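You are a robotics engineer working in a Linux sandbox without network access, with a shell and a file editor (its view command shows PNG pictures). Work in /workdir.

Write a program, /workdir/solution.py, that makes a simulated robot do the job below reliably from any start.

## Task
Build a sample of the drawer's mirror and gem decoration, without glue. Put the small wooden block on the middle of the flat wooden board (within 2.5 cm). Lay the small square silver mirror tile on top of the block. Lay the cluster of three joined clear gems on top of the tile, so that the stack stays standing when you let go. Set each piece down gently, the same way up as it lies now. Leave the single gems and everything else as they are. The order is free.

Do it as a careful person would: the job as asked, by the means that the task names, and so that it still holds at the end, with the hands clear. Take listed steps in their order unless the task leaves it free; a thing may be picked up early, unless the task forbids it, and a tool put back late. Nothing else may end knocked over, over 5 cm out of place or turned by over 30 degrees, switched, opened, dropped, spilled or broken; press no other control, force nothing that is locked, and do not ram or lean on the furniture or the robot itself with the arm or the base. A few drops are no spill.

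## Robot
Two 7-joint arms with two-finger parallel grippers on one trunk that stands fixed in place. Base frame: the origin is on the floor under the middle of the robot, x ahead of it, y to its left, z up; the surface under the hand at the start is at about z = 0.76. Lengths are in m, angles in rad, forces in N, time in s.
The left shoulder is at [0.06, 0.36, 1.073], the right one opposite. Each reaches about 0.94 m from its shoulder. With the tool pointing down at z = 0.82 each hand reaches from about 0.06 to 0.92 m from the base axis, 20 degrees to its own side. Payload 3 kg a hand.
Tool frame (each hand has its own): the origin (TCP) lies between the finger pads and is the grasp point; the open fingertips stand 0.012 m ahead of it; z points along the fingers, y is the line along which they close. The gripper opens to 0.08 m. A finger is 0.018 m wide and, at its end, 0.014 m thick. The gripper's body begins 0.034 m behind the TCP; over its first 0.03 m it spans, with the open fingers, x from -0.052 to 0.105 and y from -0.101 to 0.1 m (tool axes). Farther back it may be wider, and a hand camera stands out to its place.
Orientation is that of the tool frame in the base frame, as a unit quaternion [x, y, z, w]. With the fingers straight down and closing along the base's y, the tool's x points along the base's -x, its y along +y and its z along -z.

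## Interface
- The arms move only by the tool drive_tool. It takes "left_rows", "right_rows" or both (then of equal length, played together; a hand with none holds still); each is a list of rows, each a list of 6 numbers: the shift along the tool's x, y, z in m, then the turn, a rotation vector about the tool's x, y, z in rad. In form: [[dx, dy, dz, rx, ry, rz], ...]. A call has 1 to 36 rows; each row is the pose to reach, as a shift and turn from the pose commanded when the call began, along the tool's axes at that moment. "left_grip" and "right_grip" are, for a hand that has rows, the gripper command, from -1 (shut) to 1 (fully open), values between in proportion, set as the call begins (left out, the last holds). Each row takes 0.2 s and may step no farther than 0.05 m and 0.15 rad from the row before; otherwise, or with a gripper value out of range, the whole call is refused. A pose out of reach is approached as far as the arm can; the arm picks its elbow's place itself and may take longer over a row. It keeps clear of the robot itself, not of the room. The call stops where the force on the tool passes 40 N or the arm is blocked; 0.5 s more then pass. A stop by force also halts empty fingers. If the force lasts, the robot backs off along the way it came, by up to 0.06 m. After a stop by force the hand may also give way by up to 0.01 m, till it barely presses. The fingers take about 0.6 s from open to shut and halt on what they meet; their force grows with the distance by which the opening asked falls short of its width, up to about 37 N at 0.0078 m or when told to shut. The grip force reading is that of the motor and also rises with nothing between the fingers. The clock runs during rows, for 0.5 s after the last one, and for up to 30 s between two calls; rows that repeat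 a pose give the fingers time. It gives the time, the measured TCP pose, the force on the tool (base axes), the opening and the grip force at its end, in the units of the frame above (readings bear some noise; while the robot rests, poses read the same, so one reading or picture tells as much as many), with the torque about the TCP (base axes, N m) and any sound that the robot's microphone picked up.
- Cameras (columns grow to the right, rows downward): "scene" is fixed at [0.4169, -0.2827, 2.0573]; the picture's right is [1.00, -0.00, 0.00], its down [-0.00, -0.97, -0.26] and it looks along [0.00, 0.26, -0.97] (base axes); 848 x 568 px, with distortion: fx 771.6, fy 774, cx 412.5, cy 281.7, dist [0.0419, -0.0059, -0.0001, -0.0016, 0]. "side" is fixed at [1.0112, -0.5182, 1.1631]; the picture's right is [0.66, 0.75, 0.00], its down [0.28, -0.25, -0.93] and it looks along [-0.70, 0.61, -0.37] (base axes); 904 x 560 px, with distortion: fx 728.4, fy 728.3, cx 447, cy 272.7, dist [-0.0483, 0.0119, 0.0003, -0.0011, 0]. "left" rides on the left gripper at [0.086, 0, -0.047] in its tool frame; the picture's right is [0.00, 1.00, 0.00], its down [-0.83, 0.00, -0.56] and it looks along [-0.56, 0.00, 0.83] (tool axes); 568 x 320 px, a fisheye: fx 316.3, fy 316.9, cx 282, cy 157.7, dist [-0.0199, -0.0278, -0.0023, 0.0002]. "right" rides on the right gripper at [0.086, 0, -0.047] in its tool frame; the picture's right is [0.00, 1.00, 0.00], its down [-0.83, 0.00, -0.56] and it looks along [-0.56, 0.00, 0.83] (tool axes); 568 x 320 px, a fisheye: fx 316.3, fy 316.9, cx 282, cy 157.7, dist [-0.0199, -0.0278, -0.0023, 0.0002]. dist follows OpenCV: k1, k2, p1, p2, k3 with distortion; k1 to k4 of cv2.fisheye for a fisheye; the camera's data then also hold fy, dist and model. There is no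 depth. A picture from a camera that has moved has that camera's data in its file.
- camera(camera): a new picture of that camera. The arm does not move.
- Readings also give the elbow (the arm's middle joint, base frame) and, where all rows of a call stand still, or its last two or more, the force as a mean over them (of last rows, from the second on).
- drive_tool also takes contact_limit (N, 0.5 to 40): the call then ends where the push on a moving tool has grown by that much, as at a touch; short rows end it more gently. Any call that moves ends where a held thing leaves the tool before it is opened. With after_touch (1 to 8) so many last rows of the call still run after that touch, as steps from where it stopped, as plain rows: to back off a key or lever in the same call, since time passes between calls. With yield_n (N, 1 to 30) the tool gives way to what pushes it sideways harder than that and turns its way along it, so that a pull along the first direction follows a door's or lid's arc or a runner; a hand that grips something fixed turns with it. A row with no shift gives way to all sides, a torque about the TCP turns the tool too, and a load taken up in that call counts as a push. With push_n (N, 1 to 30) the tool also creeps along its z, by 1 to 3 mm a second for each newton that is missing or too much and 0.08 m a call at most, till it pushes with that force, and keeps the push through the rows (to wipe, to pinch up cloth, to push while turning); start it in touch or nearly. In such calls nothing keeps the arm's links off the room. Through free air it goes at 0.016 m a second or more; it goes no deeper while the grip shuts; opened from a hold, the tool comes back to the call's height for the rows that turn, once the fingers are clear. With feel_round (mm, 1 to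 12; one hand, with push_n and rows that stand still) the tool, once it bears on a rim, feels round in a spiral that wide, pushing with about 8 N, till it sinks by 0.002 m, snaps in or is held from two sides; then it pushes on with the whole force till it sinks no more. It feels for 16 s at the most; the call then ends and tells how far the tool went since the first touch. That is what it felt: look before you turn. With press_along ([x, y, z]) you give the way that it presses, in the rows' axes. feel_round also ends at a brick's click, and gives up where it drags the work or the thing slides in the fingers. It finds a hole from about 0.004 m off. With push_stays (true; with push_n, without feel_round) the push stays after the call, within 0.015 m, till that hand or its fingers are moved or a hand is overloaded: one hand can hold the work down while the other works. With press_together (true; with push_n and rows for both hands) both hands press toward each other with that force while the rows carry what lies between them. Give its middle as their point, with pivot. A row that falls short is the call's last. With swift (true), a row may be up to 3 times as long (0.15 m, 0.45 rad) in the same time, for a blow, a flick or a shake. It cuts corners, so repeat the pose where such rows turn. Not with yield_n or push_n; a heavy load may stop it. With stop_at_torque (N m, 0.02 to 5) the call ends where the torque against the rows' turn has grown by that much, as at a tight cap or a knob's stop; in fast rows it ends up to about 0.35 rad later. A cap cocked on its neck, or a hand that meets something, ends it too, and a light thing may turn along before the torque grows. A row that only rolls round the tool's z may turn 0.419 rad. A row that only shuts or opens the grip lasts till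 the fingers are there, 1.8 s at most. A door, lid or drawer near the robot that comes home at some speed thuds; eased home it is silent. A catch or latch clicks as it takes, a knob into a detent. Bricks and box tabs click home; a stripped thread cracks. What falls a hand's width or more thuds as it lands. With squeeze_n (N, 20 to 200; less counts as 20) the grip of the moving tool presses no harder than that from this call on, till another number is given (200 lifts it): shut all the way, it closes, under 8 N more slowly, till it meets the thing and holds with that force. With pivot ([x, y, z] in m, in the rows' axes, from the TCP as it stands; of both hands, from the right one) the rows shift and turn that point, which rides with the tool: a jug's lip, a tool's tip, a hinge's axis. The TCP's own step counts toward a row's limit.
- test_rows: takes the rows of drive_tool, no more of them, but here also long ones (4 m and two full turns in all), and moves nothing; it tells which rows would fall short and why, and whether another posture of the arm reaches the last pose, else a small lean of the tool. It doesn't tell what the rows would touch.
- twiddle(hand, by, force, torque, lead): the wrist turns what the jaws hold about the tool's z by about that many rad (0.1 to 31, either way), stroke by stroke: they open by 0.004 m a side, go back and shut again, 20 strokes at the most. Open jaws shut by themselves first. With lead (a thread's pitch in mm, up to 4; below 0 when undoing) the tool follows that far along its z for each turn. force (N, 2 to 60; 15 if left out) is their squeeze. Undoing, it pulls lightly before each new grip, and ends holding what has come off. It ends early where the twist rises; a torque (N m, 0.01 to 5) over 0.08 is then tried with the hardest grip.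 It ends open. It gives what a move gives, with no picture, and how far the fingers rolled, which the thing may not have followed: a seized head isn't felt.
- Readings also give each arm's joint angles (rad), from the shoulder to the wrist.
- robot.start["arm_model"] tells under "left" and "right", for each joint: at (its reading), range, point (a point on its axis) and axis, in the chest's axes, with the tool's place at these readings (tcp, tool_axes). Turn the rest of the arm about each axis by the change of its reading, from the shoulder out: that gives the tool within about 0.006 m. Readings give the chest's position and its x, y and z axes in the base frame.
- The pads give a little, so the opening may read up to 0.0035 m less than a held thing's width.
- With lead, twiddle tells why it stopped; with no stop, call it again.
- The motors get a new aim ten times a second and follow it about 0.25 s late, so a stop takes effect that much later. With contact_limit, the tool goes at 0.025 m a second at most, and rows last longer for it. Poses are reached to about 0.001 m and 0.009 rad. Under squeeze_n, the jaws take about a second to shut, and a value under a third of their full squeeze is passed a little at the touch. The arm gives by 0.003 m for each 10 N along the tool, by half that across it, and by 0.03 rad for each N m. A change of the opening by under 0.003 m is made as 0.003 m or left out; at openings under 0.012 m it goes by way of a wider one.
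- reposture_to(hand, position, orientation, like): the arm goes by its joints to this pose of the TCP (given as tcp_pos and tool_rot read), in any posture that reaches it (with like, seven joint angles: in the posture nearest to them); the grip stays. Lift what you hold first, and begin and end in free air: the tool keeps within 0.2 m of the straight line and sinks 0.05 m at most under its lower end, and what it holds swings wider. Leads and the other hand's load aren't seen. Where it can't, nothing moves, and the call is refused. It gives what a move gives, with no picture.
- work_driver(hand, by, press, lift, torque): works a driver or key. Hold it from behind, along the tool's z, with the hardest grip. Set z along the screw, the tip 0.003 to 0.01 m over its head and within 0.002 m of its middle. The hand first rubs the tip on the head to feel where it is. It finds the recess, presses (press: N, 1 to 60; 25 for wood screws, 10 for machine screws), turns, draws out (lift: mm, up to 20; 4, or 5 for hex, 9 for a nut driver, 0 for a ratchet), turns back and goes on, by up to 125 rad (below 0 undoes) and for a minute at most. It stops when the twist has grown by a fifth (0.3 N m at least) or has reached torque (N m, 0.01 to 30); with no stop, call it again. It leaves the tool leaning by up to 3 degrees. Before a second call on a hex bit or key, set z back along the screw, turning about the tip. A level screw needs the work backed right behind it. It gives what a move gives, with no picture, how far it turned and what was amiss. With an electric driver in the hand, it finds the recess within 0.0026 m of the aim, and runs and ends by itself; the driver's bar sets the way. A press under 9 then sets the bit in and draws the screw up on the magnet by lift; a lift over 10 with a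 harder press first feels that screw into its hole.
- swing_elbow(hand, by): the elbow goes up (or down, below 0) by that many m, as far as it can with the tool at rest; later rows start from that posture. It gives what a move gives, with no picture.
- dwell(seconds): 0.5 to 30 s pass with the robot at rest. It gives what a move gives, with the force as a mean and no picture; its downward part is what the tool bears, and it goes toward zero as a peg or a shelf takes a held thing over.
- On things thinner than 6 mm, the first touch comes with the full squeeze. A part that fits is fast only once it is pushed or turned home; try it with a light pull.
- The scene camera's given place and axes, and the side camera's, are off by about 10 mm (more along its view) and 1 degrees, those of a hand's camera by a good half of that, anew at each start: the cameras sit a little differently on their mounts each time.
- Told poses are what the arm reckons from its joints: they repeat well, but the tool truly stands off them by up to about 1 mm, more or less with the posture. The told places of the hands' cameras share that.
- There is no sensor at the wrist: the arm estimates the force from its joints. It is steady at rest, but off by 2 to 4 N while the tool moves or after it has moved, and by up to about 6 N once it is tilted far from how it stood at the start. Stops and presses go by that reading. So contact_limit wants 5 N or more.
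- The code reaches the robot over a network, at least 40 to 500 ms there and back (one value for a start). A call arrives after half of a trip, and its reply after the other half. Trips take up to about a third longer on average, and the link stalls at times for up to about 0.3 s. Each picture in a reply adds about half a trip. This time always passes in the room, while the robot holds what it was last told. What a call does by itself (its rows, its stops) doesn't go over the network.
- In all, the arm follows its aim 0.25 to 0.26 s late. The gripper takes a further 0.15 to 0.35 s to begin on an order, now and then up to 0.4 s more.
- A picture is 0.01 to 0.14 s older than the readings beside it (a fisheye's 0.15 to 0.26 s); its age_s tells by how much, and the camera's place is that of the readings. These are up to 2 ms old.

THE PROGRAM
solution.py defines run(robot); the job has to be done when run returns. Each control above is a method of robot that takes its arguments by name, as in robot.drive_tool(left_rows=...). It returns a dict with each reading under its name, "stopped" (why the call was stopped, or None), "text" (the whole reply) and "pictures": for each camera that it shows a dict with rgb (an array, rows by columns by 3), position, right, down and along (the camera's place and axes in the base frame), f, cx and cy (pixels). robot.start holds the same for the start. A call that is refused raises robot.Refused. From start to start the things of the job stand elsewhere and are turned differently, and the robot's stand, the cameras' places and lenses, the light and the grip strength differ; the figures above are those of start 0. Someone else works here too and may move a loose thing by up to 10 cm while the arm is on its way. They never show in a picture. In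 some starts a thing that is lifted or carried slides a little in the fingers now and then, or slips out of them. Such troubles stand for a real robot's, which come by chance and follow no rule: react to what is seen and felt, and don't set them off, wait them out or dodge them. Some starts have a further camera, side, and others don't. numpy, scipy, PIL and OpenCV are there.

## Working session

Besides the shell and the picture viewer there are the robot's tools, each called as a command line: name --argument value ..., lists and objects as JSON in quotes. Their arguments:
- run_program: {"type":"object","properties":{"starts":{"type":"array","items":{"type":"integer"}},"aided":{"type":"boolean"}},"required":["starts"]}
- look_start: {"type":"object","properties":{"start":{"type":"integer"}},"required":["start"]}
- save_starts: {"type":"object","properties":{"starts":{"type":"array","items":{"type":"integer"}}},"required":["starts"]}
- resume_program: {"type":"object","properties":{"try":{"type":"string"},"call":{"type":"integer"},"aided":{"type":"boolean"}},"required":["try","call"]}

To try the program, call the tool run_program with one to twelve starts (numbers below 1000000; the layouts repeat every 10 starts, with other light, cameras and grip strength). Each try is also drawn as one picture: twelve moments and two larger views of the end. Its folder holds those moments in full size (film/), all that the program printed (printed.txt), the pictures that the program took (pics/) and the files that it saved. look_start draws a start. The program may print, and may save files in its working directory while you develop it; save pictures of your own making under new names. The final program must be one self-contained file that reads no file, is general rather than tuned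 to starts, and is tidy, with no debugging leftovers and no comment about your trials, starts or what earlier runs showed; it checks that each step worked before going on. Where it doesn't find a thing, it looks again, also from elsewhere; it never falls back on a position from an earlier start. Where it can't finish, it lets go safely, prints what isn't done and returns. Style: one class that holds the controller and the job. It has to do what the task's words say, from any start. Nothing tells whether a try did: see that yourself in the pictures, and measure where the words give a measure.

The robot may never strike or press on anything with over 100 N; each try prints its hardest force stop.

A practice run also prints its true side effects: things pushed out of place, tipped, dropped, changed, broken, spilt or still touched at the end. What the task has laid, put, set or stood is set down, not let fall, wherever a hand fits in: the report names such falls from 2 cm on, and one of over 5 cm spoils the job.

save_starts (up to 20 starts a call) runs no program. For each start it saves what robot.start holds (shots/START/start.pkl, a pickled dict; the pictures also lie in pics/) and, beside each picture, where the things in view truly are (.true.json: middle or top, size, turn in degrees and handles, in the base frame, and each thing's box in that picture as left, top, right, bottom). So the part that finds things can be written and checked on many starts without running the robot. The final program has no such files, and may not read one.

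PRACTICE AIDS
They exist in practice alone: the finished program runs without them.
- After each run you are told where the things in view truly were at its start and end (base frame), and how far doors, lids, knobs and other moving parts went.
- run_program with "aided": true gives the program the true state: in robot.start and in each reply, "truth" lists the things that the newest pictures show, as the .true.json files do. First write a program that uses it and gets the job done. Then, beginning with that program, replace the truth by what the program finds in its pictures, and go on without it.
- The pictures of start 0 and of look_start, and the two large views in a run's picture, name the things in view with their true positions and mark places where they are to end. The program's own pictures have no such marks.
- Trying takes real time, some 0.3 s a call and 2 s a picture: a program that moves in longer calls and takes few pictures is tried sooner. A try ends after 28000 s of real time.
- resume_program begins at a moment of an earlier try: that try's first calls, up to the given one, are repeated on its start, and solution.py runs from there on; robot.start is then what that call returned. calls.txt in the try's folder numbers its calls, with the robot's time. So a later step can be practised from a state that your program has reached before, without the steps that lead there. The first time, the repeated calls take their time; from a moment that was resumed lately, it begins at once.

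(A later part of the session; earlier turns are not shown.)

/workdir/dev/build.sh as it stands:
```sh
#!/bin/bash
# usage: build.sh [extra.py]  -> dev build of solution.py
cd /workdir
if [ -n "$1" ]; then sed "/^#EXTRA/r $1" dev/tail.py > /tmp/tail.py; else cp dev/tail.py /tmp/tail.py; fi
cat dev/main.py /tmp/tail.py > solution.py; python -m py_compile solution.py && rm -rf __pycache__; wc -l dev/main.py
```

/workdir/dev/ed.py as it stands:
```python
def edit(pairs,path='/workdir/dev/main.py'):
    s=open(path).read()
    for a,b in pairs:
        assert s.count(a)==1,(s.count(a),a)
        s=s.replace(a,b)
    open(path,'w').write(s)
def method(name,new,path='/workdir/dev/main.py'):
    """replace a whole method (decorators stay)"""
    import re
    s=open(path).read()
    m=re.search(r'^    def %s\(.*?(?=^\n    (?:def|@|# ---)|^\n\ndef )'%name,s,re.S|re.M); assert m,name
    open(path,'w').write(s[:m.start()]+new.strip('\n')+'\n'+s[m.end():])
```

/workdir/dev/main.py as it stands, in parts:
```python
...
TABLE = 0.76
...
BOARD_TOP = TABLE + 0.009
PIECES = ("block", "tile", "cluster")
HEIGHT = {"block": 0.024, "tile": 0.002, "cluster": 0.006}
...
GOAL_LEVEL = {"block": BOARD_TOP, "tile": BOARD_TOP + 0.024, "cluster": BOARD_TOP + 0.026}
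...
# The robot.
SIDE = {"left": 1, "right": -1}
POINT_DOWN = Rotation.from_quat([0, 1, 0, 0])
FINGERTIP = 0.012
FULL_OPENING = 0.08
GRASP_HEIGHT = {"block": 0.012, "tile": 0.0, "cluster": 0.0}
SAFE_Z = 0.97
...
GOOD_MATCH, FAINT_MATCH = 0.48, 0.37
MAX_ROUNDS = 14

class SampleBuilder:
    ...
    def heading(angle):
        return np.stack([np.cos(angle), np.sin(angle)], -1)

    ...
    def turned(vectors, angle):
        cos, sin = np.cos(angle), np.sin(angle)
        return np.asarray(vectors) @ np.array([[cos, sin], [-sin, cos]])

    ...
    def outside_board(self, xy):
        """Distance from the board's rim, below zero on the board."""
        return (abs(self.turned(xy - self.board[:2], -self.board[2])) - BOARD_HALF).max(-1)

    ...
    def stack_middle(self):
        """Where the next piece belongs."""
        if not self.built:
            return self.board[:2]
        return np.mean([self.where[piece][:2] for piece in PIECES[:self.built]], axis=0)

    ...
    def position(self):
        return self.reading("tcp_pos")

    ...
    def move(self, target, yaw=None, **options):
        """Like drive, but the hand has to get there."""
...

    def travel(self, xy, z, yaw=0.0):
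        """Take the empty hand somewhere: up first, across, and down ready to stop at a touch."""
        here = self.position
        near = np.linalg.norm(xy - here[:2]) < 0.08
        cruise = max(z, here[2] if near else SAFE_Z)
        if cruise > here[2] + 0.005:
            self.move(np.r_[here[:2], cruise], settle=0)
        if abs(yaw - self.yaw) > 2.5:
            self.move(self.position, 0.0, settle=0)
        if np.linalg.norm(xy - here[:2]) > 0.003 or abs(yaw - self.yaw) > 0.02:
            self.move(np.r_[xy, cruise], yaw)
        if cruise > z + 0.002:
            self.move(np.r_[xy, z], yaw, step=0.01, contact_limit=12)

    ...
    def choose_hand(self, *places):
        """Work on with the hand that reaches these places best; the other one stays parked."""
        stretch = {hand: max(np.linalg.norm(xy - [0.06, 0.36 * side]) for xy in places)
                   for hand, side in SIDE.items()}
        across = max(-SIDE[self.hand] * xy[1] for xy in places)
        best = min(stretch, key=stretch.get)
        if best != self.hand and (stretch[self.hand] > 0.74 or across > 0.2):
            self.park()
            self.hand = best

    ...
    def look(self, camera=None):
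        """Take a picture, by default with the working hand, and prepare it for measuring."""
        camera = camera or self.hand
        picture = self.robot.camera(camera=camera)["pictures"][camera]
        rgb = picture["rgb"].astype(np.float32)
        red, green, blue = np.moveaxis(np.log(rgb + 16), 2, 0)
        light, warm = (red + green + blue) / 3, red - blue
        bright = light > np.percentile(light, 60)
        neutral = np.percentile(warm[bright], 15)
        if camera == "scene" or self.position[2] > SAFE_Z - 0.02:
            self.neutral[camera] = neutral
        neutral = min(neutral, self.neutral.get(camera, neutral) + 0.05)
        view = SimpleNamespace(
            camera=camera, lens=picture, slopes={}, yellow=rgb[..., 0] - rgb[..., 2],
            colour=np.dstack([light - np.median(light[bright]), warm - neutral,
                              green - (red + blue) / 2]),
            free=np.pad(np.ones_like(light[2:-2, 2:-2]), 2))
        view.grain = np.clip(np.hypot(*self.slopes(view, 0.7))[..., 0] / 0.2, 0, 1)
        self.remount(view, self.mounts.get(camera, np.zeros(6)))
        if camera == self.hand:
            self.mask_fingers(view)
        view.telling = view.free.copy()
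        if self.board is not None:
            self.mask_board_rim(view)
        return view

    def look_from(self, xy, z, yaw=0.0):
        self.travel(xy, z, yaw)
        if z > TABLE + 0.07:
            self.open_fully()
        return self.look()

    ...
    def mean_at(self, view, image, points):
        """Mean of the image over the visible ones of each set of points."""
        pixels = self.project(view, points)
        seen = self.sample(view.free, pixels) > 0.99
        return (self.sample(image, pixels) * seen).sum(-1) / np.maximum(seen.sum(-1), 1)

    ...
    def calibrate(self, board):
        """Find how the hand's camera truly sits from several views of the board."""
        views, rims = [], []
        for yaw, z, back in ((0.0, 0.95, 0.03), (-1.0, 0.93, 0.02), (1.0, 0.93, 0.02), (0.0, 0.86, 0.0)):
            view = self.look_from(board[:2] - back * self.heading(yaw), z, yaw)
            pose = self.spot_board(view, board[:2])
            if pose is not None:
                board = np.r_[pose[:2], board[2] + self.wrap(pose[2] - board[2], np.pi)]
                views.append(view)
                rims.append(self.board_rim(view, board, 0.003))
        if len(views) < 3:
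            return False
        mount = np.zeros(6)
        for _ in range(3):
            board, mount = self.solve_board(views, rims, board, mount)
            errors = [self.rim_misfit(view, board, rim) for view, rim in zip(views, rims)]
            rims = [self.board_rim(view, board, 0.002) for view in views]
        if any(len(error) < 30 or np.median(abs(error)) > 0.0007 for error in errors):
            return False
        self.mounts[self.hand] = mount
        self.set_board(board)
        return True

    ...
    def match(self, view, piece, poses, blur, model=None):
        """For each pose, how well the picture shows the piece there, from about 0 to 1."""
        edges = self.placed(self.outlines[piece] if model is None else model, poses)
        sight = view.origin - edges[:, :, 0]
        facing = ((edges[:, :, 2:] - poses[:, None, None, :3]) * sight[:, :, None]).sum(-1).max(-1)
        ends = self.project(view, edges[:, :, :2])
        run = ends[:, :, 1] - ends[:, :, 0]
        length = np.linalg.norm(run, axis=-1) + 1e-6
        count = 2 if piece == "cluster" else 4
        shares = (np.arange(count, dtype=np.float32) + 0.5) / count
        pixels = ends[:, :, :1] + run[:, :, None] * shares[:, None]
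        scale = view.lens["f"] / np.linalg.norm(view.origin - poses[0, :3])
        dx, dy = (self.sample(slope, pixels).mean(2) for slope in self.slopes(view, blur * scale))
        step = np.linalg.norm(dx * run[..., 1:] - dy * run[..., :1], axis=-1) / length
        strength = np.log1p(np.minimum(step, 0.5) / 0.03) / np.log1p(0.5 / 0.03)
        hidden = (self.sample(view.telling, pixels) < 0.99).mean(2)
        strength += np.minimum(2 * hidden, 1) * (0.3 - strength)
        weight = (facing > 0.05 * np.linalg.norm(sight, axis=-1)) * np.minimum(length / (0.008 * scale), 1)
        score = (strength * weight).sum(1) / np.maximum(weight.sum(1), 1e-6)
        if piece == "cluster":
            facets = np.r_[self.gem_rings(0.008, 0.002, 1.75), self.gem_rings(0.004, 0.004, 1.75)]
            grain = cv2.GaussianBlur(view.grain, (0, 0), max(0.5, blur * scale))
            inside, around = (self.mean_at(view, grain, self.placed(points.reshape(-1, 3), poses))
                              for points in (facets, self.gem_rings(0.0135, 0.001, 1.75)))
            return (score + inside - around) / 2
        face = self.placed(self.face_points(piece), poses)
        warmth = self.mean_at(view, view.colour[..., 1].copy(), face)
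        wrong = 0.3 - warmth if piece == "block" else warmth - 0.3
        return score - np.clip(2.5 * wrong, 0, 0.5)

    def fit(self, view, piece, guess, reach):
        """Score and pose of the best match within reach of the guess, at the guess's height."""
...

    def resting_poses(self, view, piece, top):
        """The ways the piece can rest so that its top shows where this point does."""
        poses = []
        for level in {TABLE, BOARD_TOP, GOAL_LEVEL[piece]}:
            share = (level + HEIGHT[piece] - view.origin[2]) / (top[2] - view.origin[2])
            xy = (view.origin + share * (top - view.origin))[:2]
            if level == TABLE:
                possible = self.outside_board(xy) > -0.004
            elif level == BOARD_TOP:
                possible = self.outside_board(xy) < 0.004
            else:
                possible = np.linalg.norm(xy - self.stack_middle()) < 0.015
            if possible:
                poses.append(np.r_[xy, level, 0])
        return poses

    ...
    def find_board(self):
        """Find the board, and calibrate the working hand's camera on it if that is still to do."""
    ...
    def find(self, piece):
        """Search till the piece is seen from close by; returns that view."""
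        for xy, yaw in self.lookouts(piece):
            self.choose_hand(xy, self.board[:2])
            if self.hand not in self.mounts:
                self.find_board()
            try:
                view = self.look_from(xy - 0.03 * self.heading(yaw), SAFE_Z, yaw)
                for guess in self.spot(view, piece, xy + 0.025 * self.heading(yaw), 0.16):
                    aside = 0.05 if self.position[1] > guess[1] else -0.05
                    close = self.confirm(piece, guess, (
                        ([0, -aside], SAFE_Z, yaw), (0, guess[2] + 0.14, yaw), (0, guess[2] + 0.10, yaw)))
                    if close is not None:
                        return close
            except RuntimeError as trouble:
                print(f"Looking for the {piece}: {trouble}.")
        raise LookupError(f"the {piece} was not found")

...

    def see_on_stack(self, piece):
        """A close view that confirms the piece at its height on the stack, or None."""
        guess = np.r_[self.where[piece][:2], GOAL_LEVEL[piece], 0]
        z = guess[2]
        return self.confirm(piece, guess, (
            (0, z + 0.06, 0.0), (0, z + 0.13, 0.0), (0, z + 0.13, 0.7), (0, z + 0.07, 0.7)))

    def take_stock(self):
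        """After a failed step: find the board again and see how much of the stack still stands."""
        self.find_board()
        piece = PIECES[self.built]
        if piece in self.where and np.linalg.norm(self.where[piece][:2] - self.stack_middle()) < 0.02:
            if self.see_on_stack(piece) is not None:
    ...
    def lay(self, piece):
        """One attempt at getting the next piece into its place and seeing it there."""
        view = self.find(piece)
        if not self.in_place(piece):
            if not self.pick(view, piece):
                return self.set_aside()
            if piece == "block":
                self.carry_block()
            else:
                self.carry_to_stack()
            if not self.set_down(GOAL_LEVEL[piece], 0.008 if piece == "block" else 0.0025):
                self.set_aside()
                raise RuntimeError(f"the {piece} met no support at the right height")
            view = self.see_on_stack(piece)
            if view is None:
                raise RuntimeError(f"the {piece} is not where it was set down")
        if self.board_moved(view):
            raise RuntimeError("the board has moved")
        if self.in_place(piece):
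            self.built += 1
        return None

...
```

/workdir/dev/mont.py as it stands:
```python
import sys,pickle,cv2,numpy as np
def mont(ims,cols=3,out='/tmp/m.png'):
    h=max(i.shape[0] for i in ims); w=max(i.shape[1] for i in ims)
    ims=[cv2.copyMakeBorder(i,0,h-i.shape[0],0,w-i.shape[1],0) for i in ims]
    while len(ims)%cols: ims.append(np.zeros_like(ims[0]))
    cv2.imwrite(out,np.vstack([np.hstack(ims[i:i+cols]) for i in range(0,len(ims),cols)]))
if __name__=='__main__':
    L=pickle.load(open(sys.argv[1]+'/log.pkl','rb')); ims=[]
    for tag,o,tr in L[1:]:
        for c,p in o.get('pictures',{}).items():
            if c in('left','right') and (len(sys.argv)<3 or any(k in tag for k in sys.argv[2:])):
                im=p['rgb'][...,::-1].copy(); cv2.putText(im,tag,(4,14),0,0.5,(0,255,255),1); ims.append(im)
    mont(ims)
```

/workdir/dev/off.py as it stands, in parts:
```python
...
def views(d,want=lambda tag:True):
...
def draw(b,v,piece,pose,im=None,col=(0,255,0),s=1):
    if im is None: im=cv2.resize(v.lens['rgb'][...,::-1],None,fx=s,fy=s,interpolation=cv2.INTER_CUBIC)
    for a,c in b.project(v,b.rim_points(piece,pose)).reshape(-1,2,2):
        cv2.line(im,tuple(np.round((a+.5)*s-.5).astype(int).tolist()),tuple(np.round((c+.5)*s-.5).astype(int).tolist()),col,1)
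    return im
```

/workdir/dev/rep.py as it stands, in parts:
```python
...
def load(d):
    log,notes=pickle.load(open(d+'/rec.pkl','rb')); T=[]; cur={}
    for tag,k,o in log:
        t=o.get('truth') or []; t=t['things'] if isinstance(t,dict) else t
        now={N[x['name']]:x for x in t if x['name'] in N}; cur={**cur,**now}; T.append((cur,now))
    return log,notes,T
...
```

```bash
cd /workdir; python - <<'E'
import sys; sys.path.insert(0,'dev')
from ed import *
edit([
('''SIDE = {"left": 1, "right": -1}
''','''SIDE = {"left": 1, "right": -1}
SHOULDER = {hand: np.array([0.06, 0.36 * side]) for hand, side in SIDE.items()}
NEAREST_X, EASY_REACH, FULL_REACH = 0.29, 0.76, 0.80
'''),
('''        if cruise > here[2] + 0.005:
            self.move(np.r_[here[:2], cruise], settle=0)
''','''        rise = min(cruise, SAFE_Z)
        if rise > here[2] + 0.005:
            self.move(np.r_[here[:2] if near else self.within_reach(here[:2]), rise], settle=0)
'''),
('''        if np.linalg.norm(xy - here[:2]) > 0.003 or abs(yaw - self.yaw) > 0.02:
''','''        if np.linalg.norm(np.r_[xy, cruise] - self.position) > 0.003 or abs(yaw - self.yaw) > 0.02:
'''),
('''    def travel(self, xy, z, yaw=0.0):''','''    def within_reach(self, xy):
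        """The nearest place that the working hand reaches at any height that it works at."""
        out = np.r_[max(xy[0], NEAREST_X), xy[1]] - SHOULDER[self.hand]
        return SHOULDER[self.hand] + out * min(1, EASY_REACH / np.linalg.norm(out))

    def travel(self, xy, z, yaw=0.0):'''),
('''        stretch = {hand: max(np.linalg.norm(xy - [0.06, 0.36 * side]) for xy in places)
                   for hand, side in SIDE.items()}
''','''        stretch = {hand: max(np.linalg.norm(xy - SHOULDER[hand]) for xy in places) for hand in SIDE}
'''),
('''        self.travel(xy, z, yaw)
        if z > TABLE''','''        self.travel(self.within_reach(xy), z, yaw)
        if z > TABLE'''),
('''        for yaw, z, back in ((0.0, 0.95, 0.03), (-1.0, 0.93, 0.02), (1.0, 0.93, 0.02), (0.0, 0.86, 0.0)):
            view = self.look_from(board[:2] - back * self.heading(yaw), z, yaw)
''','''        for shift, z, yaw in (((-0.03, 0.08), 0.95, 0.0), ((-0.03, -0.08), 0.95, 0.0),
                              ((-0.01, 0.02), 0.93, -1.0), ((-0.01, -0.02), 0.93, 1.0), (0, 0.86, 0.0)):
            view = self.look_from(board[:2] + shift, z, yaw)
'''),
('if len(views) < 3:','if len(views) < 4:'),
('''            free=np.pad(''','''            warmth=(warm - neutral) * np.interp(rgb[..., 0], (235, 255), (1, 1.4)).astype(np.float32),
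            free=np.pad('''),
('''        warmth = self.mean_at(view, view.colour[..., 1].copy(), face)
        wrong = 0.3 - warmth if piece == "block" else warmth - 0.3
        return score - np.clip(2.5 * wrong, 0, 0.5)
''','''        warmth = self.mean_at(view, view.warmth, face)
        wrong = 0.28 - warmth if piece == "block" else warmth - 0.29
        return score - np.clip(5 * wrong, 0, 0.6)
'''),
])
method('resting_poses','''
    def resting_poses(self, view, piece, top):
        """The ways the piece can lie on the table or the board with its top seen at this point."""
        poses = []
        for level, way in ((TABLE, 1), (BOARD_TOP, -1)):
            share = (level + HEIGHT[piece] - view.origin[2]) / (top[2] - view.origin[2])
            xy = (view.origin + share * (top - view.origin))[:2]
            reached = np.linalg.norm(xy - SHOULDER[self.hand]) < FULL_REACH
            if reached and way * self.outside_board(xy) > -0.004:
                poses.append(np.r_[xy, level, 0])
        return poses
''')
method('confirm','''
    def confirm(self, piece, guess, outlooks, least=GOOD_MATCH, seen=()):
        """Look at the guessed piece from each (shift, height, yaw) till two sightings agree.

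        Then notes its pose and gives the last view; else gives None.
        """
        seen = list(seen)
        for shift, z, yaw in outlooks:
            view = self.look_from(guess[:2] + shift, z, yaw)
            score, pose = self.fit(view, piece, guess, 0.009)
            if score > least:
                if any(np.linalg.norm(pose[:2] - other[:2]) < 0.005 for other in seen):
                    self.where[piece] = pose
                    return view
                seen.append(pose)
        return None

    def close_in(self, piece, guess, yaw):
        """Check from both sides that the guessed piece lies low, then look at it from close by."""
        high = [(self.turned([-0.01, aside], yaw), SAFE_Z, yaw) for aside in (0.045, -0.045)]
        if self.confirm(piece, guess, high, FAINT_MATCH) is None:
            return None
        pose = self.where.pop(piece)
        close = [(0, pose[2] + height, yaw + turn) for height, turn in ((0.14, 0), (0.10, 0), (0.12, -0.7))]
        return self.confirm(piece, pose, close, seen=[pose])
''')
edit([('''                    aside = 0.05 if self.position[1] > guess[1] else -0.05
                    close = self.confirm(piece, guess, (
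                        ([0, -aside], SAFE_Z, yaw), (0, guess[2] + 0.14, yaw), (0, guess[2] + 0.10, yaw)))
''','''                    close = self.close_in(piece, guess, yaw)
''')])
E
grep -n "def take_stock" -A 40 dev/main.py | head -5
```

```text
934:    def take_stock(self):
935-        """After a failed step: find the board again and see how much of the stack still stands."""
936-        self.find_board()
937-        piece = PIECES[self.built]
938-        if piece in self.where and np.linalg.norm(self.where[piece][:2] - self.stack_middle()) < 0.02:
```

```bash
cd /workdir; python - <<'E'
import sys; sys.path.insert(0,'dev')
from ed import *
method('confirm','''
    def confirm(self, piece, guess, outlooks, least=GOOD_MATCH, seen=()):
        """Look at the guessed piece from each (shift, height, yaw) till two sightings agree.

        Gives the last view, with the piece's pose in it, or None.
        """
        seen = list(seen)
        for shift, z, yaw in outlooks:
            view = self.look_from(guess[:2] + shift, z, yaw)
            score, view.pose = self.fit(view, piece, guess, 0.009)
            if score > least:
                if any(np.linalg.norm(view.pose[:2] - other[:2]) < 0.005 for other in seen):
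                    return view
                seen.append(view.pose)
        return None
''')
method('close_in','''
    def close_in(self, piece, guess, yaw):
        """Check from both sides that the guessed piece lies low, then look at it from close by."""
        high = [(self.turned([-0.01, aside], yaw), SAFE_Z, yaw) for aside in (0.045, -0.045)]
        view = self.confirm(piece, guess, high, FAINT_MATCH)
        if view is None:
            return None
        close = [(0, guess[2] + height, yaw + turn) for height, turn in ((0.14, 0), (0.10, 0), (0.12, -0.7))]
        return self.confirm(piece, view.pose, close, seen=[view.pose])
''')
edit([('''                    if close is not None:
                        return close
''','''                    if close is not None:
                        self.where[piece] = close.pose
                        return close
'''),
('''        view = self.find(piece)
        if not self.in_place''','''        view = self.see_on_stack(piece) or self.find(piece)
        if not self.in_place'''),
('MAX_ROUNDS = 14','MAX_ROUNDS = 20'),
])
method('see_on_stack','''
    def see_on_stack(self, piece):
        """If the piece was last at the stack, a close view that shows it there at its height."""
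        if piece not in self.where or np.linalg.norm(self.where[piece][:2] - self.stack_middle()) > 0.025:
            return None
        z = GOAL_LEVEL[piece]
        view = self.confirm(piece, np.r_[self.where[piece][:2], z, 0], (
            (0, z + 0.06, 0.0), (0, z + 0.13, 0.0), (0, z + 0.13, 0.7), (0, z + 0.07, 0.7)))
        if view is not None:
            self.where[piece] = view.pose
        return view
''')
method('take_stock','''
    def take_stock(self):
        """After a failed step: find the board again and see how much of the stack still stands."""
        self.find_board()
        if self.see_on_stack(PIECES[self.built]) is None:
            while self.built and self.see_on_stack(PIECES[self.built - 1]) is None:
                self.built -= 1
''')
E
dev/build.sh
```

```text
1004 dev/main.py
```

run_program --starts '[0,1,3,7,5,8]' --aided true

```text
start 0: the program ran to its end; ended at 365 s after 179 calls; force stops 0; side effects: none; picture: runs/011_start0/film.png
truly, at the start (base frame, m): wooden block middle [0.64, 0.292, 0.772], turned 8.0 degrees; trial board middle [0.522, 0.038, 0.764], turned -137.0 degrees; mirror tile middle [0.518, -0.268, 0.761], turned 168.0 degrees; gem cluster middle [0.452, 0.213, 0.763], turned 113.0 degrees; clear gem middle [0.736, 0.288, 0.767], turned 154.0 degrees; clear gem middle [0.728, 0.263, 0.767], turned -137.0 degrees; white dish middle [0.755, 0.275, 0.773], turned -90.0 degrees; black gem middle [0.732, 0.405, 0.767], turned 67.0 degrees; clear gem middle [0.757, 0.271, 0.767], turned -133.0 degrees; clear gem middle [0.764, 0.293, 0.767], turned -67.0 degrees; clear gem middle [0.749, 0.247, 0.767], turned -8.0 degrees; orange gem middle [0.73, 0.442, 0.767], turned 91.0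 degrees; orange gem middle [0.759, 0.409, 0.767], turned -83.0 degrees; blue dish middle [0.755, 0.425, 0.773], turned -90.0 degrees; clear gem middle [0.785, 0.277, 0.767], turned -128.0 degrees; black gem middle [0.752, 0.431, 0.767], turned -136.0 degrees
truly, at the end (base frame, m): wooden block middle [0.522, 0.037, 0.781], turned -1.0 degrees; trial board middle [0.522, 0.038, 0.764], turned -137.0 degrees; mirror tile middle [0.522, 0.036, 0.794], turned 180.0 degrees; gem cluster middle [0.523, 0.038, 0.798], turned 119.0 degrees
truly, parts that move: glue gun switch slides from 0 (shut) to 10 (open) mm: 0 at the start, 0 to 0 on the way, 0 at the end; glue gun trigger slides from 0 (shut) to 14 (open) mm: -0 at the start, -0 to -0 on the way, -0 at the end
Trying again: the block is no longer where it was.
Done: block, tile and cluster stand stacked on the middle of the board.
calls 180 pics 57 cpu 32

start 1: the program ran to its end; ended at 570 s after 318 calls; force stops 0; side effects: none; picture: runs/011_start1/film.png
truly, at the start (base frame, m): wooden block middle [0.539, 0.427, 0.772], turned 133.0 degrees; trial board middle [0.605, 0.137, 0.764], turned -6.0 degrees; mirror tile middle [0.493, -0.065, 0.761], turned -163.0 degrees; gem cluster middle [0.608, 0.257, 0.763], turned -7.0 degrees; black gem middle [0.732, 0.455, 0.767], turned 67.0 degrees; orange gem middle [0.73, 0.492, 0.767], turned 91.0 degrees; clear gem middle [0.736, 0.338, 0.767], turned 155.0 degrees; clear gem middle [0.728, 0.313, 0.767], turned -137.0 degrees
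truly, at the end (base frame, m): wooden block middle [0.603, 0.138, 0.781], turned -180.0 degrees; trial board middle [0.604, 0.138, 0.764], turned -6.0 degrees; mirror tile middle [0.604, 0.14, 0.794], turned -180.0 degrees; gem cluster middle [0.604, 0.136, 0.798], turned 0.0 degrees
truly, parts that move: glue gun switch slides from 0 (shut) to 10 (open) mm: 0 at the start, 0 to 0 on the way, 0 at the end
Trying again: the fingers missed the block.
Trying again: the fingers missed the block.
Trying again: the block slid down in the fingers.
Trying again: the tile slipped out of the fingers.
Trying again: the tile slipped out of the fingers.
Done: block, tile and cluster stand stacked on the middle of the board.
calls 319 pics 95 cpu 41

start 3: the program ran to its end; ended at 302 s after 185 calls; force stops 0; side effects: none; picture: runs/011_start3/film.png
truly, at the start (base frame, m): wooden block middle [0.636, 0.14, 0.772], turned -166.0 degrees; trial board middle [0.493, -0.04, 0.764], turned -73.0 degrees; mirror tile middle [0.44, -0.484, 0.761], turned -79.0 degrees; gem cluster middle [0.586, 0.114, 0.763], turned 166.0 degrees; clear gem middle [0.728, 0.213, 0.767], turned -137.0 degrees; clear gem middle [0.749, 0.197, 0.767], turned -8.0 degrees; clear gem middle [0.736, 0.238, 0.767], turned 155.0 degrees; white dish middle [0.755, 0.225, 0.773], turned -90.0 degrees; clear gem middle [0.757, 0.221, 0.767], turned -133.0 degrees; clear gem middle [0.764, 0.243, 0.767], turned -67.0 degrees; clear gem middle [0.785, 0.227, 0.767], turned -128.0 degrees; black gem middle [0.732, 0.355, 0.767], turned 67.0 degrees; orange gem middle [0.759, 0.359, 0.767], turned -83.0 degrees; blue dish middle [0.755, 0.375, 0.773], turned -90.0 degrees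; black gem middle [0.752, 0.381, 0.767], turned -136.0 degrees; orange gem middle [0.73, 0.392, 0.767], turned 91.0 degrees
truly, at the end (base frame, m): wooden block middle [0.492, -0.041, 0.781], turned -180.0 degrees; trial board middle [0.493, -0.041, 0.764], turned -73.0 degrees; mirror tile middle [0.495, -0.039, 0.794], turned -90.0 degrees; gem cluster middle [0.497, -0.036, 0.798], turned -179.0 degrees
truly, parts that move: glue gun switch slides from 0 (shut) to 10 (open) mm: 0 at the start, 0 to 0 on the way, 0 at the end; glue gun trigger slides from 0 (shut) to 14 (open) mm: -0 at the start, -0 to -0 on the way, -0 at the end
Trying again: the block is no longer where it was.
Trying again: the tile slipped out of the fingers.
Done: block, tile and cluster stand stacked on the middle of the board.
calls 186 pics 54 cpu 22

start 7: the program ran to its end; ended at 480 s after 246 calls; force stops 0; side effects: none; picture: runs/011_start7/film.png
truly, at the start (base frame, m): wooden block middle [0.58, 0.473, 0.772], turned -15.0 degrees; trial board middle [0.579, -0.064, 0.764], turned -132.0 degrees; mirror tile middle [0.468, -0.327, 0.761], turned -69.0 degrees; gem cluster middle [0.49, 0.17, 0.763], turned -37.0 degrees; clear gem middle [0.728, 0.313, 0.767], turned -137.0 degrees; clear gem middle [0.736, 0.338, 0.767], turned 154.0 degrees; clear gem middle [0.749, 0.297, 0.767], turned -8.0 degrees; white dish middle [0.755, 0.325, 0.773], turned -90.0 degrees; clear gem middle [0.757, 0.321, 0.767], turned -133.0 degrees; clear gem middle [0.764, 0.343, 0.767], turned -67.0 degrees; clear gem middle [0.785, 0.327, 0.767], turned -128.0 degrees; black gem middle [0.732, 0.455, 0.767], turned 67.0 degrees; glue gun switch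 middle [0.805, -0.402, 0.887], slid to 0.0 (shut 0.0, open 0.01); orange gem middle [0.73, 0.492, 0.767], turned 91.0 degrees; orange gem middle [0.759, 0.459, 0.767], turned -83.0 degrees; blue dish middle [0.755, 0.475, 0.773], turned -90.0 degrees
truly, at the end (base frame, m): wooden block middle [0.578, -0.066, 0.781], turned 0.0 degrees; trial board middle [0.579, -0.064, 0.764], turned -132.0 degrees; mirror tile middle [0.577, -0.066, 0.794], turned -89.0 degrees; gem cluster middle [0.582, -0.069, 0.798], turned 61.0 degrees
truly, parts that move: glue gun switch slides from 0 (shut) to 10 (open) mm: 0 at the start, 0 to 0 on the way, 0 at the end; glue gun trigger slides from 0 (shut) to 14 (open) mm: -0 at the start, -0 to -0 on the way, -0 at the end
Trying again: the block is no longer where it was.
Trying again: the tile slipped out of the fingers.
Trying again: the cluster slipped out of the fingers.
Trying again: the cluster slipped out of the fingers.
Done: block, tile and cluster stand stacked on the middle of the board.
calls 247 pics 70 cpu 23

start 5: the program ran to its end; ended at 324 s after 196 calls; force stops 0; side effects: none; picture: runs/011_start5/film.png
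truly, at the start (base frame, m): wooden block middle [0.438, 0.034, 0.772], turned 166.0 degrees; trial board middle [0.528, -0.058, 0.764], turned -86.0 degrees; mirror tile middle [0.434, -0.253, 0.761], turned 41.0 degrees; gem cluster middle [0.475, 0.146, 0.763], turned 167.0 degrees; clear gem middle [0.728, 0.263, 0.767], turned -137.0 degrees; clear gem middle [0.736, 0.288, 0.767], turned 154.0 degrees; clear gem middle [0.749, 0.247, 0.767], turned -8.0 degrees; white dish middle [0.755, 0.275, 0.773], turned -90.0 degrees; clear gem middle [0.757, 0.271, 0.767], turned -133.0 degrees; clear gem middle [0.764, 0.293, 0.767], turned -67.0 degrees; clear gem middle [0.785, 0.277, 0.767], turned -128.0 degrees; glue gun switch middle [0.805, -0.452, 0.887], slid to 0.0 (shut 0.0, open 0.01); black gem middle [0.732, 0.405, 0.767], turned 67.0 degrees; glue stick middle [0.805, -0.502, 0.893], turned -90.0 degrees; orange gem middle [0.73, 0.442, 0.767], turned 91.0 degrees; orange gem middle [0.759, 0.409, 0.767], turned -83.0 degrees
truly, at the end (base frame, m): wooden block middle [0.527, -0.057, 0.781], turned 180.0 degrees; trial board middle [0.528, -0.057, 0.764], turned -86.0 degrees; mirror tile middle [0.525, -0.058, 0.794], turned 0.0 degrees; gem cluster middle [0.527, -0.057, 0.798], turned -178.0 degrees
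truly, parts that move: glue gun switch slides from 0 (shut) to 10 (open) mm: 0 at the start, 0 to 0 on the way, 0 at the end; glue gun trigger slides from 0 (shut) to 14 (open) mm: -0 at the start, -0 to -0 on the way, -0 at the end
Trying again: the block was not seen in its place.
Done: block, tile and cluster stand stacked on the middle of the board.
calls 197 pics 61 cpu 29

start 8: the program ran to its end; ended at 406 s after 237 calls; force stops 0; side effects: none; picture: runs/011_start8/film.png
truly, at the start (base frame, m): wooden block middle [0.319, 0.321, 0.772], turned -165.0 degrees; trial board middle [0.445, -0.16, 0.764], turned 129.0 degrees; mirror tile middle [0.378, -0.315, 0.761], turned 59.0 degrees; gem cluster middle [0.456, 0.261, 0.763], turned -35.0 degrees; black gem middle [0.582, 0.355, 0.767], turned 67.0 degrees; blue dish middle [0.605, 0.375, 0.773], turned -90.0 degrees; orange gem middle [0.609, 0.359, 0.767], turned -83.0 degrees; black gem middle [0.602, 0.381, 0.767], turned -136.0 degrees; orange gem middle [0.58, 0.392, 0.767], turned 91.0 degrees; black gem middle [0.629, 0.373, 0.767], turned 165.0 degrees; blue gem middle [0.613, 0.402, 0.767], turned -90.0 degrees; clear gem middle [0.586, 0.238, 0.767], turned 154.0 degrees; clear gem middle [0.614, 0.243, 0.767], turned -67.0 degrees; white dish middle [0.605, 0.225, 0.773], turned -90.0 degrees; clear gem middle [0.607, 0.221, 0.767], turned -133.0 degrees; clear gem middle [0.578, 0.213, 0.767], turned -137.0 degrees
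truly, at the end (base frame, m): wooden block middle [0.443, -0.165, 0.781], turned 178.0 degrees; trial board middle [0.445, -0.161, 0.764], turned 129.0 degrees; mirror tile middle [0.444, -0.164, 0.794], turned 90.0 degrees; gem cluster middle [0.441, -0.168, 0.798], turned -60.0 degrees; glue stick middle [0.655, -0.552, 0.893], turned -90.0 degrees; glue gun switch middle [0.655, -0.502, 0.887], slid to 0.0 (shut 0.0, open 0.01); green dish middle [0.605, 0.525, 0.773], turned -90.0 degrees; hot glue gun middle [0.655, -0.528, 0.832], turned 90.0 degrees; orange gem middle [0.58, 0.392, 0.767], turned 91.0 degrees; glue gun trigger middle [0.655, -0.53, 0.808], slid to -0.0 (shut 0.0, open 0.014); black gem middle [0.582, 0.355, 0.767], turned 67.0 degrees; black gem middle [0.602, 0.381, 0.767], turned -136.0 degrees; blue gem middle [0.613, 0.402, 0.767], turned -90.0 degrees
truly, parts that move: glue gun switch slides from 0 (shut) to 10 (open) mm: 0 at the start, 0 to 0 on the way, 0 at the end; glue gun trigger slides from 0 (shut) to 14 (open) mm: -0 at the start, -0 to -0 on the way, -0 at the end; second left small parts cabinet drawer slides from 0 (shut) to 125 (open) mm: 0 at the start, 0 to 0 on the way, 0 at the end; second second small parts cabinet drawer slides from 0 (shut) to 125 (open) mm: 0 at the start, 0 to 0 on the way, 0 at the end; top second small parts cabinet drawer slides from 0 (shut) to 125 (open) mm: 0 at the start, 0 to 0 on the way, 0 at the end; third left small parts cabinet drawer slides from 0 (shut) to 125 (open) mm: 0 at the start, 0 to 0 on the way, 0 at the end; third second small parts cabinet drawer slides from 0 (shut) to 125 (open) mm: 0 at the start, 0 to 0 on the way, 0 at the end; second third small parts cabinet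 drawer slides from 0 (shut) to 125 (open) mm: 0 at the start, 0 to 0 on the way, 0 at the end
Trying again: the block slipped out of the fingers.
Trying again: the cluster slid too far in the fingers.
Done: block, tile and cluster stand stacked on the middle of the board.
calls 238 pics 65 cpu 26
```

```bash
cd /workdir; python dev/rep.py runs/011_start1 -t 15 135 | cut -c1-230 | grep -v "^[0-9]* [a-z_/]* |board"
```

```text
21 find_board/calibrate cal left True err [0.  0.7]
24 find f:b 0.86(0.2 0.8 0 -1°) f:b -1.07(far) f:b -0.68(far)
26 find/close_in/confirm f:b 0.87(0.2 0.4 0 1°)
28 find/close_in/confirm f:b 0.82(-0.0 1.2 0 -1°)
31 find/close_in/confirm f:b 0.84(0.4 0.6 0 0°)
34 pick f:b 0.86(0.6 -0.5 0 -1°)
38 pick/set_opening |block ([0.539, 0.427, 0.772], 132.0, 0)
39 let_go/withdraw/set_opening |block ([0.54, 0.428, 0.772], 132.0, 0)
46 find f:b 0.84(0.7 0.7 0 -1°) f:b -0.64(far) f:b -1.04(far)
48 find/close_in/confirm f:b 0.85(0.5 0.7 0 1°)
50 find/close_in/confirm f:b 0.83(0.3 1.1 0 -0°)
53 find/close_in/confirm f:b 0.84(0.5 0.7 0 -0°)
56 pick f:b 0.86(1.3 -0.6 0 -0°)
61 let_go/withdraw/set_opening |block ([0.541, 0.429, 0.772], 132.0, 0)
68 find f:b 0.85(0.6 0.3 0 -0°) f:b -0.69(far) f:b -1.09(far)
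70 find/close_in/confirm f:b 0.86(0.6 0.1 0 1°)
72 find/close_in/confirm f:b 0.83(0.4 0.7 0 -0°)
75 find/close_in/confirm f:b 0.84(0.8 0.5 0 -0°)
78 pick f:b 0.85(1.4 -0.8 0 -1°)
82 pick/set_opening |block ([0.541, 0.429, 0.772], 131.0, 0)
83 carry_block/move_piece/move |block ([0.542, 0.429, 0.787], 131.0, 0)
84 carry_block/move_piece/move |block ([0.586, 0.22, 0.787], 180.0, 0)
85 carry_block h:b 0.00(2.0 -0.4 -6 0°) |block ([0.586, 0.22, 0.787], -180.0, 0)
86 let_go/feel_down l t169.3 [0.5878, 0.2191, 0.7847] w0.0213 g18.8 F1.4 STOP the force on the tool changed by |block ([0.586, 0.219, 0.772], -179.0, 0)
87 let_go/feel_down l t171.1 [0.5879, 0.219, 0.7847] w0.0213 g18.2 F1.6 STOP the force on the tool changed by
95 find f:b 0.80(0.3 0.8 0 1°) f:b 0.23(far) f:b 0.18(far)
97 find/close_in/confirm f:b 0.83(0.7 0.6 0 -2°)
99 find/close_in/confirm f:b 0.80(0.7 0.6 0 -1°)
102 find/close_in/confirm f:b 0.77(0.7 0.8 0 1°)
105 pick f:b 0.87(1.3 1.0 0 -0°)
109 pick/set_opening |block ([0.586, 0.22, 0.773], -179.0, 1)
110 carry_block/move_piece/move |block ([0.586, 0.22, 0.789], -179.0, 1)
111 carry_block/move_piece/move |block ([0.595, 0.179, 0.788], 180.0, 1)
112 carry_block h:b 0.00(1.3 0.2 -5 0°)
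113 carry_block/move_piece/move |block ([0.603, 0.137, 0.792], -180.0, 1)
114 carry_block h:b 0.00(1.2 0.1 -4 0°)
115 set_down/feel_down l t221.3 [0.6046, 0.1365, 0.7933] w0.0217 g18.6 F1.4 STOP the force on the tool changed by |block ([0.603, 0.137, 0.781], -180.0, 1)
116 set_down/feel_down l t223.7 [0.6048, 0.1368, 0.7932] w0.0217 g18.7 F1.1 STOP the force on the tool changed by
117 set_down/withdraw/set_opening |block ([0.604, 0.137, 0.781], -180.0, 0)
119 see_on_stack/confirm f:b 0.60(0.1 0.9 0 1°)
122 see_on_stack/confirm f:b 0.76(-0.1 0.5 0 0°)
125 find f:t 0.25(far) f:t 0.07(far) f:t 0.05(far)
127 find f:t 0.17(far) f:t -0.20(far) f:t 0.20(far)
129 find f:t 0.27(far) f:t 0.23(far) f:t -0.14(far)
131 find f:t 0.44(far) f:t 0.11(far) f:t 0.22(far)
133 find/close_in/confirm f:t 0.20(far)
135 find/close_in/confirm f:t 0.18(far)
```

```bash
cd /workdir; python dev/rep.py runs/011_start5 | cut -c1-200
```

```text
21 find_board/calibrate cal left True err [ 0.4 -0.3]
24 find f:b 0.66(1.0 -0.5 0 3°) f:b -0.06(far) f:b 0.26(far)
26 find/close_in/confirm f:b 0.66(1.2 -0.5 0 -1°)
28 find/close_in/confirm f:b 0.67(1.2 -0.3 0 -1°)
31 find/close_in/confirm f:b 0.67(1.4 -0.8 0 -2°)
34 pick f:b 0.63(2.3 -1.0 0 -0°)
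42 carry_block h:b 0.00(1.6 0.7 -1 0°)
44 carry_block h:b 0.00(2.2 0.5 0 0°)
45 set_down/feel_down l t80.8 [0.5291, -0.0581, 0.7934] w0.0213 g21.7 F-0.1 STOP the force on the tool changed by
48 see_on_stack/confirm f:b 0.74(1.7 -0.3 0 0°)
51 see_on_stack/confirm f:b 0.78(1.3 -0.5 0 0°)
54 find f:t 0.32(far) f:t 0.11(far) f:t 0.28(far)
62 find f:t 0.39(far) f:t -0.01(far) f:t 0.30(far)
64 find/close_in/confirm f:t 0.31(far)
66 find/close_in/confirm f:t 0.38(far)
68 find f:t 0.28(far) f:t 0.20(far) f:t 0.13(far)
70 find f:t 0.21(far) f:t 0.16(far) f:t -0.14(far)
72 find f:t 0.04(far) f:t -0.08(far) f:t -0.12(far)
74 find f:t 0.39(far) f:t 0.41(far) f:t 0.01(far)
76 find/close_in/confirm f:t 0.39(far)
78 find/close_in/confirm f:t 0.34(far)
80 find/close_in/confirm f:t 0.36(far)
82 find/close_in/confirm f:t 0.40(far)
84 find f:t 0.26(far) f:t 0.20(far) f:t 0.26(far)
88 find f:t 0.38(far) f:t -0.11(far) f:t -0.23(far)
90 find/close_in/confirm f:t 0.13(far)
92 find/close_in/confirm f:t 0.14(far)
94 find f:t 0.79(2.1 -2.3 0 -0°) f:t 0.11(far)
96 find/close_in/confirm f:t 0.74(2.1 -1.9 0 1°)
98 find/close_in/confirm f:t 0.67(1.9 -1.0 0 1°)
101 find/close_in/confirm f:t 0.75(1.3 -1.2 0 1°)
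104 pick f:t 0.51(2.0 1.0 0 1°)
108 pick/feel_down l t180.0 [0.4361, -0.2519, 0.7731] w0.0338 g0.1 F-1.0 STOP the force on the tool changed by
113 carry_to_stack h:t 0.00(3.2 -1.1 1 0°) f:b 0.46(3.8 1.3 0 -2°)
116 carry_to_stack/set_aside/set_down/feel_down l t197.1 [0.5318, -0.1232, 0.7819] w0.0235 g21.1 F-1.3 STOP the force on the tool changed by
127 take_stock/see_on_stack/confirm f:b 0.73(2.9 -1.0 0 1°)
129 take_stock/see_on_stack/confirm f:b 0.73(2.0 -1.0 0 0°)
132 find f:t 0.93(0.7 -1.0 0 0°) f:t 0.37(far) f:t 0.26(far)
134 find/close_in/confirm f:t 0.94(1.2 -1.0 0 -1°)
136 find/close_in/confirm f:t 0.92(1.2 -1.2 0 -1°)
139 find/close_in/confirm f:t 0.92(1.7 -0.6 0 -0°)
141 pick f:t 0.62(2.8 -1.4 0 -0°)
145 pick/feel_down l t242.0 [0.5314, -0.1233, 0.7818] w0.0338 g0.1 F-0.8 STOP the force on the tool changed by
150 carry_to_stack h:t 0.00(3.9 -0.8 1 0°) f:b 0.42(8.9 -0.9 0 -25°)
153 set_down/feel_down l t257.0 [0.5282, -0.0587, 0.8057] w0.0235 g20.9 F0.2 STOP the force on the tool changed by
158 see_on_stack/confirm f:t 0.73(3.5 -0.9 0 0°)
160 see_on_stack/confirm f:t 0.91(1.9 -1.0 0 -1°)
163 find f:c 0.78(0.5 -0.9 0 1°) f:c 0.24(far) f:c 0.05(far)
165 find/close_in/confirm f:c 0.74(0.7 -1.6 0 1°)
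167 find/close_in/confirm f:c 0.73(0.7 -1.6 0 1°)
170 find/close_in/confirm f:c 0.71(0.7 -1.4 0 1°)
173 pick f:c 0.70(2.0 -1.4 0 -0°)
177 pick/feel_down l t292.4 [0.4773, 0.1443, 0.7727] w0.0481 g0.2 F-1.3 STOP the force on the tool changed by
182 carry_to_stack h:c 0.00(-2.1 -0.5 1 -2°) f:t 0.49(-1.7 -2.3 0 6°)
185 set_down/feel_down l t308.9 [0.5298, -0.0579, 0.8079] w0.0359 g20.3 F-1.0 STOP the force on the tool changed by
191 see_on_stack/confirm f:c 0.59(3.0 -0.7 0 -2°)
193 see_on_stack/confirm f:c 0.68(1.5 -0.5 0 1°)
```

```bash
cd /workdir; python dev/rep.py runs/011_start1 -a 35 40 | cut -c1-200; python dev/rep.py runs/011_start1 -a 57 61 | cut -c1-200; python dev/rep.py runs/011_start1 -a 79 84 | cut -c1-200; python - <<'E'
import sys; sys.path.insert(0,'/workdir/dev')
from off import *
ims=[]
for d,ids in(('runs/011_start1',(85,112,114)),('runs/011_start5',(113,150,182))):
    log,notes,T=load(d)
    for i,tag,b,v,t,now in views(d,lambda t:'carry' in t):
        if i in ids:
            im=v.lens['rgb'][...,::-1].copy()
            for n in notes:
                if n[0]==i and n[1] in('held','fit'): draw(b,v,n[3],n[5],im)
            ims.append(im)
mont(ims,3)
E
```

```text
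35 pick/set_opening l t70.2 [0.5401, 0.4267, 0.8009] w0.0319 g0.0 F0.2
36 pick/move l t71.4 [0.5395, 0.4264, 0.8008] w0.0319 g0.1 F1.2
37 pick/move l t74.2 [0.5399, 0.4267, 0.7842] w0.0319 g0.0 F2.1
38 pick/set_opening l t75.5 [0.5399, 0.4267, 0.7844] w0.022 g0.1 F2.1
39 let_go/withdraw/set_opening l t77.4 [0.5399, 0.4267, 0.7843] w0.03 g0.1 F2.0
40 let_go/withdraw l t79.4 [0.5391, 0.4265, 0.8189] w0.03 g0.0 F-1.5
57 pick/set_opening l t110.6 [0.5407, 0.4286, 0.8009] w0.0319 g0.1 F2.1
58 pick/move l t111.8 [0.5405, 0.4276, 0.8009] w0.0319 g0.1 F1.8
59 pick/move l t114.6 [0.5413, 0.4269, 0.7844] w0.0319 g0.0 F0.3
60 pick/set_opening l t116.0 [0.5412, 0.4266, 0.7844] w0.022 g0.2 F0.4
61 let_go/withdraw/set_opening l t117.3 [0.5412, 0.4266, 0.7844] w0.0304 g0.1 F0.3
79 pick/set_opening l t150.8 [0.5421, 0.4297, 0.8009] w0.0319 g0.1 F2.5
80 pick/move l t152.0 [0.5419, 0.4287, 0.8007] w0.0319 g0.0 F1.6
81 pick/move l t154.7 [0.5426, 0.4275, 0.7843] w0.0319 g0.0 F2.3
82 pick/set_opening l t156.2 [0.5424, 0.4272, 0.7845] w0.0217 g17.6 F1.1
83 carry_block/move_piece/move l t157.8 [0.5426, 0.4271, 0.7997] w0.0213 g18.7 F-0.8
84 carry_block/move_piece/move l t160.9 [0.588, 0.2196, 0.7992] w0.0213 g18.4 F0.6
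```

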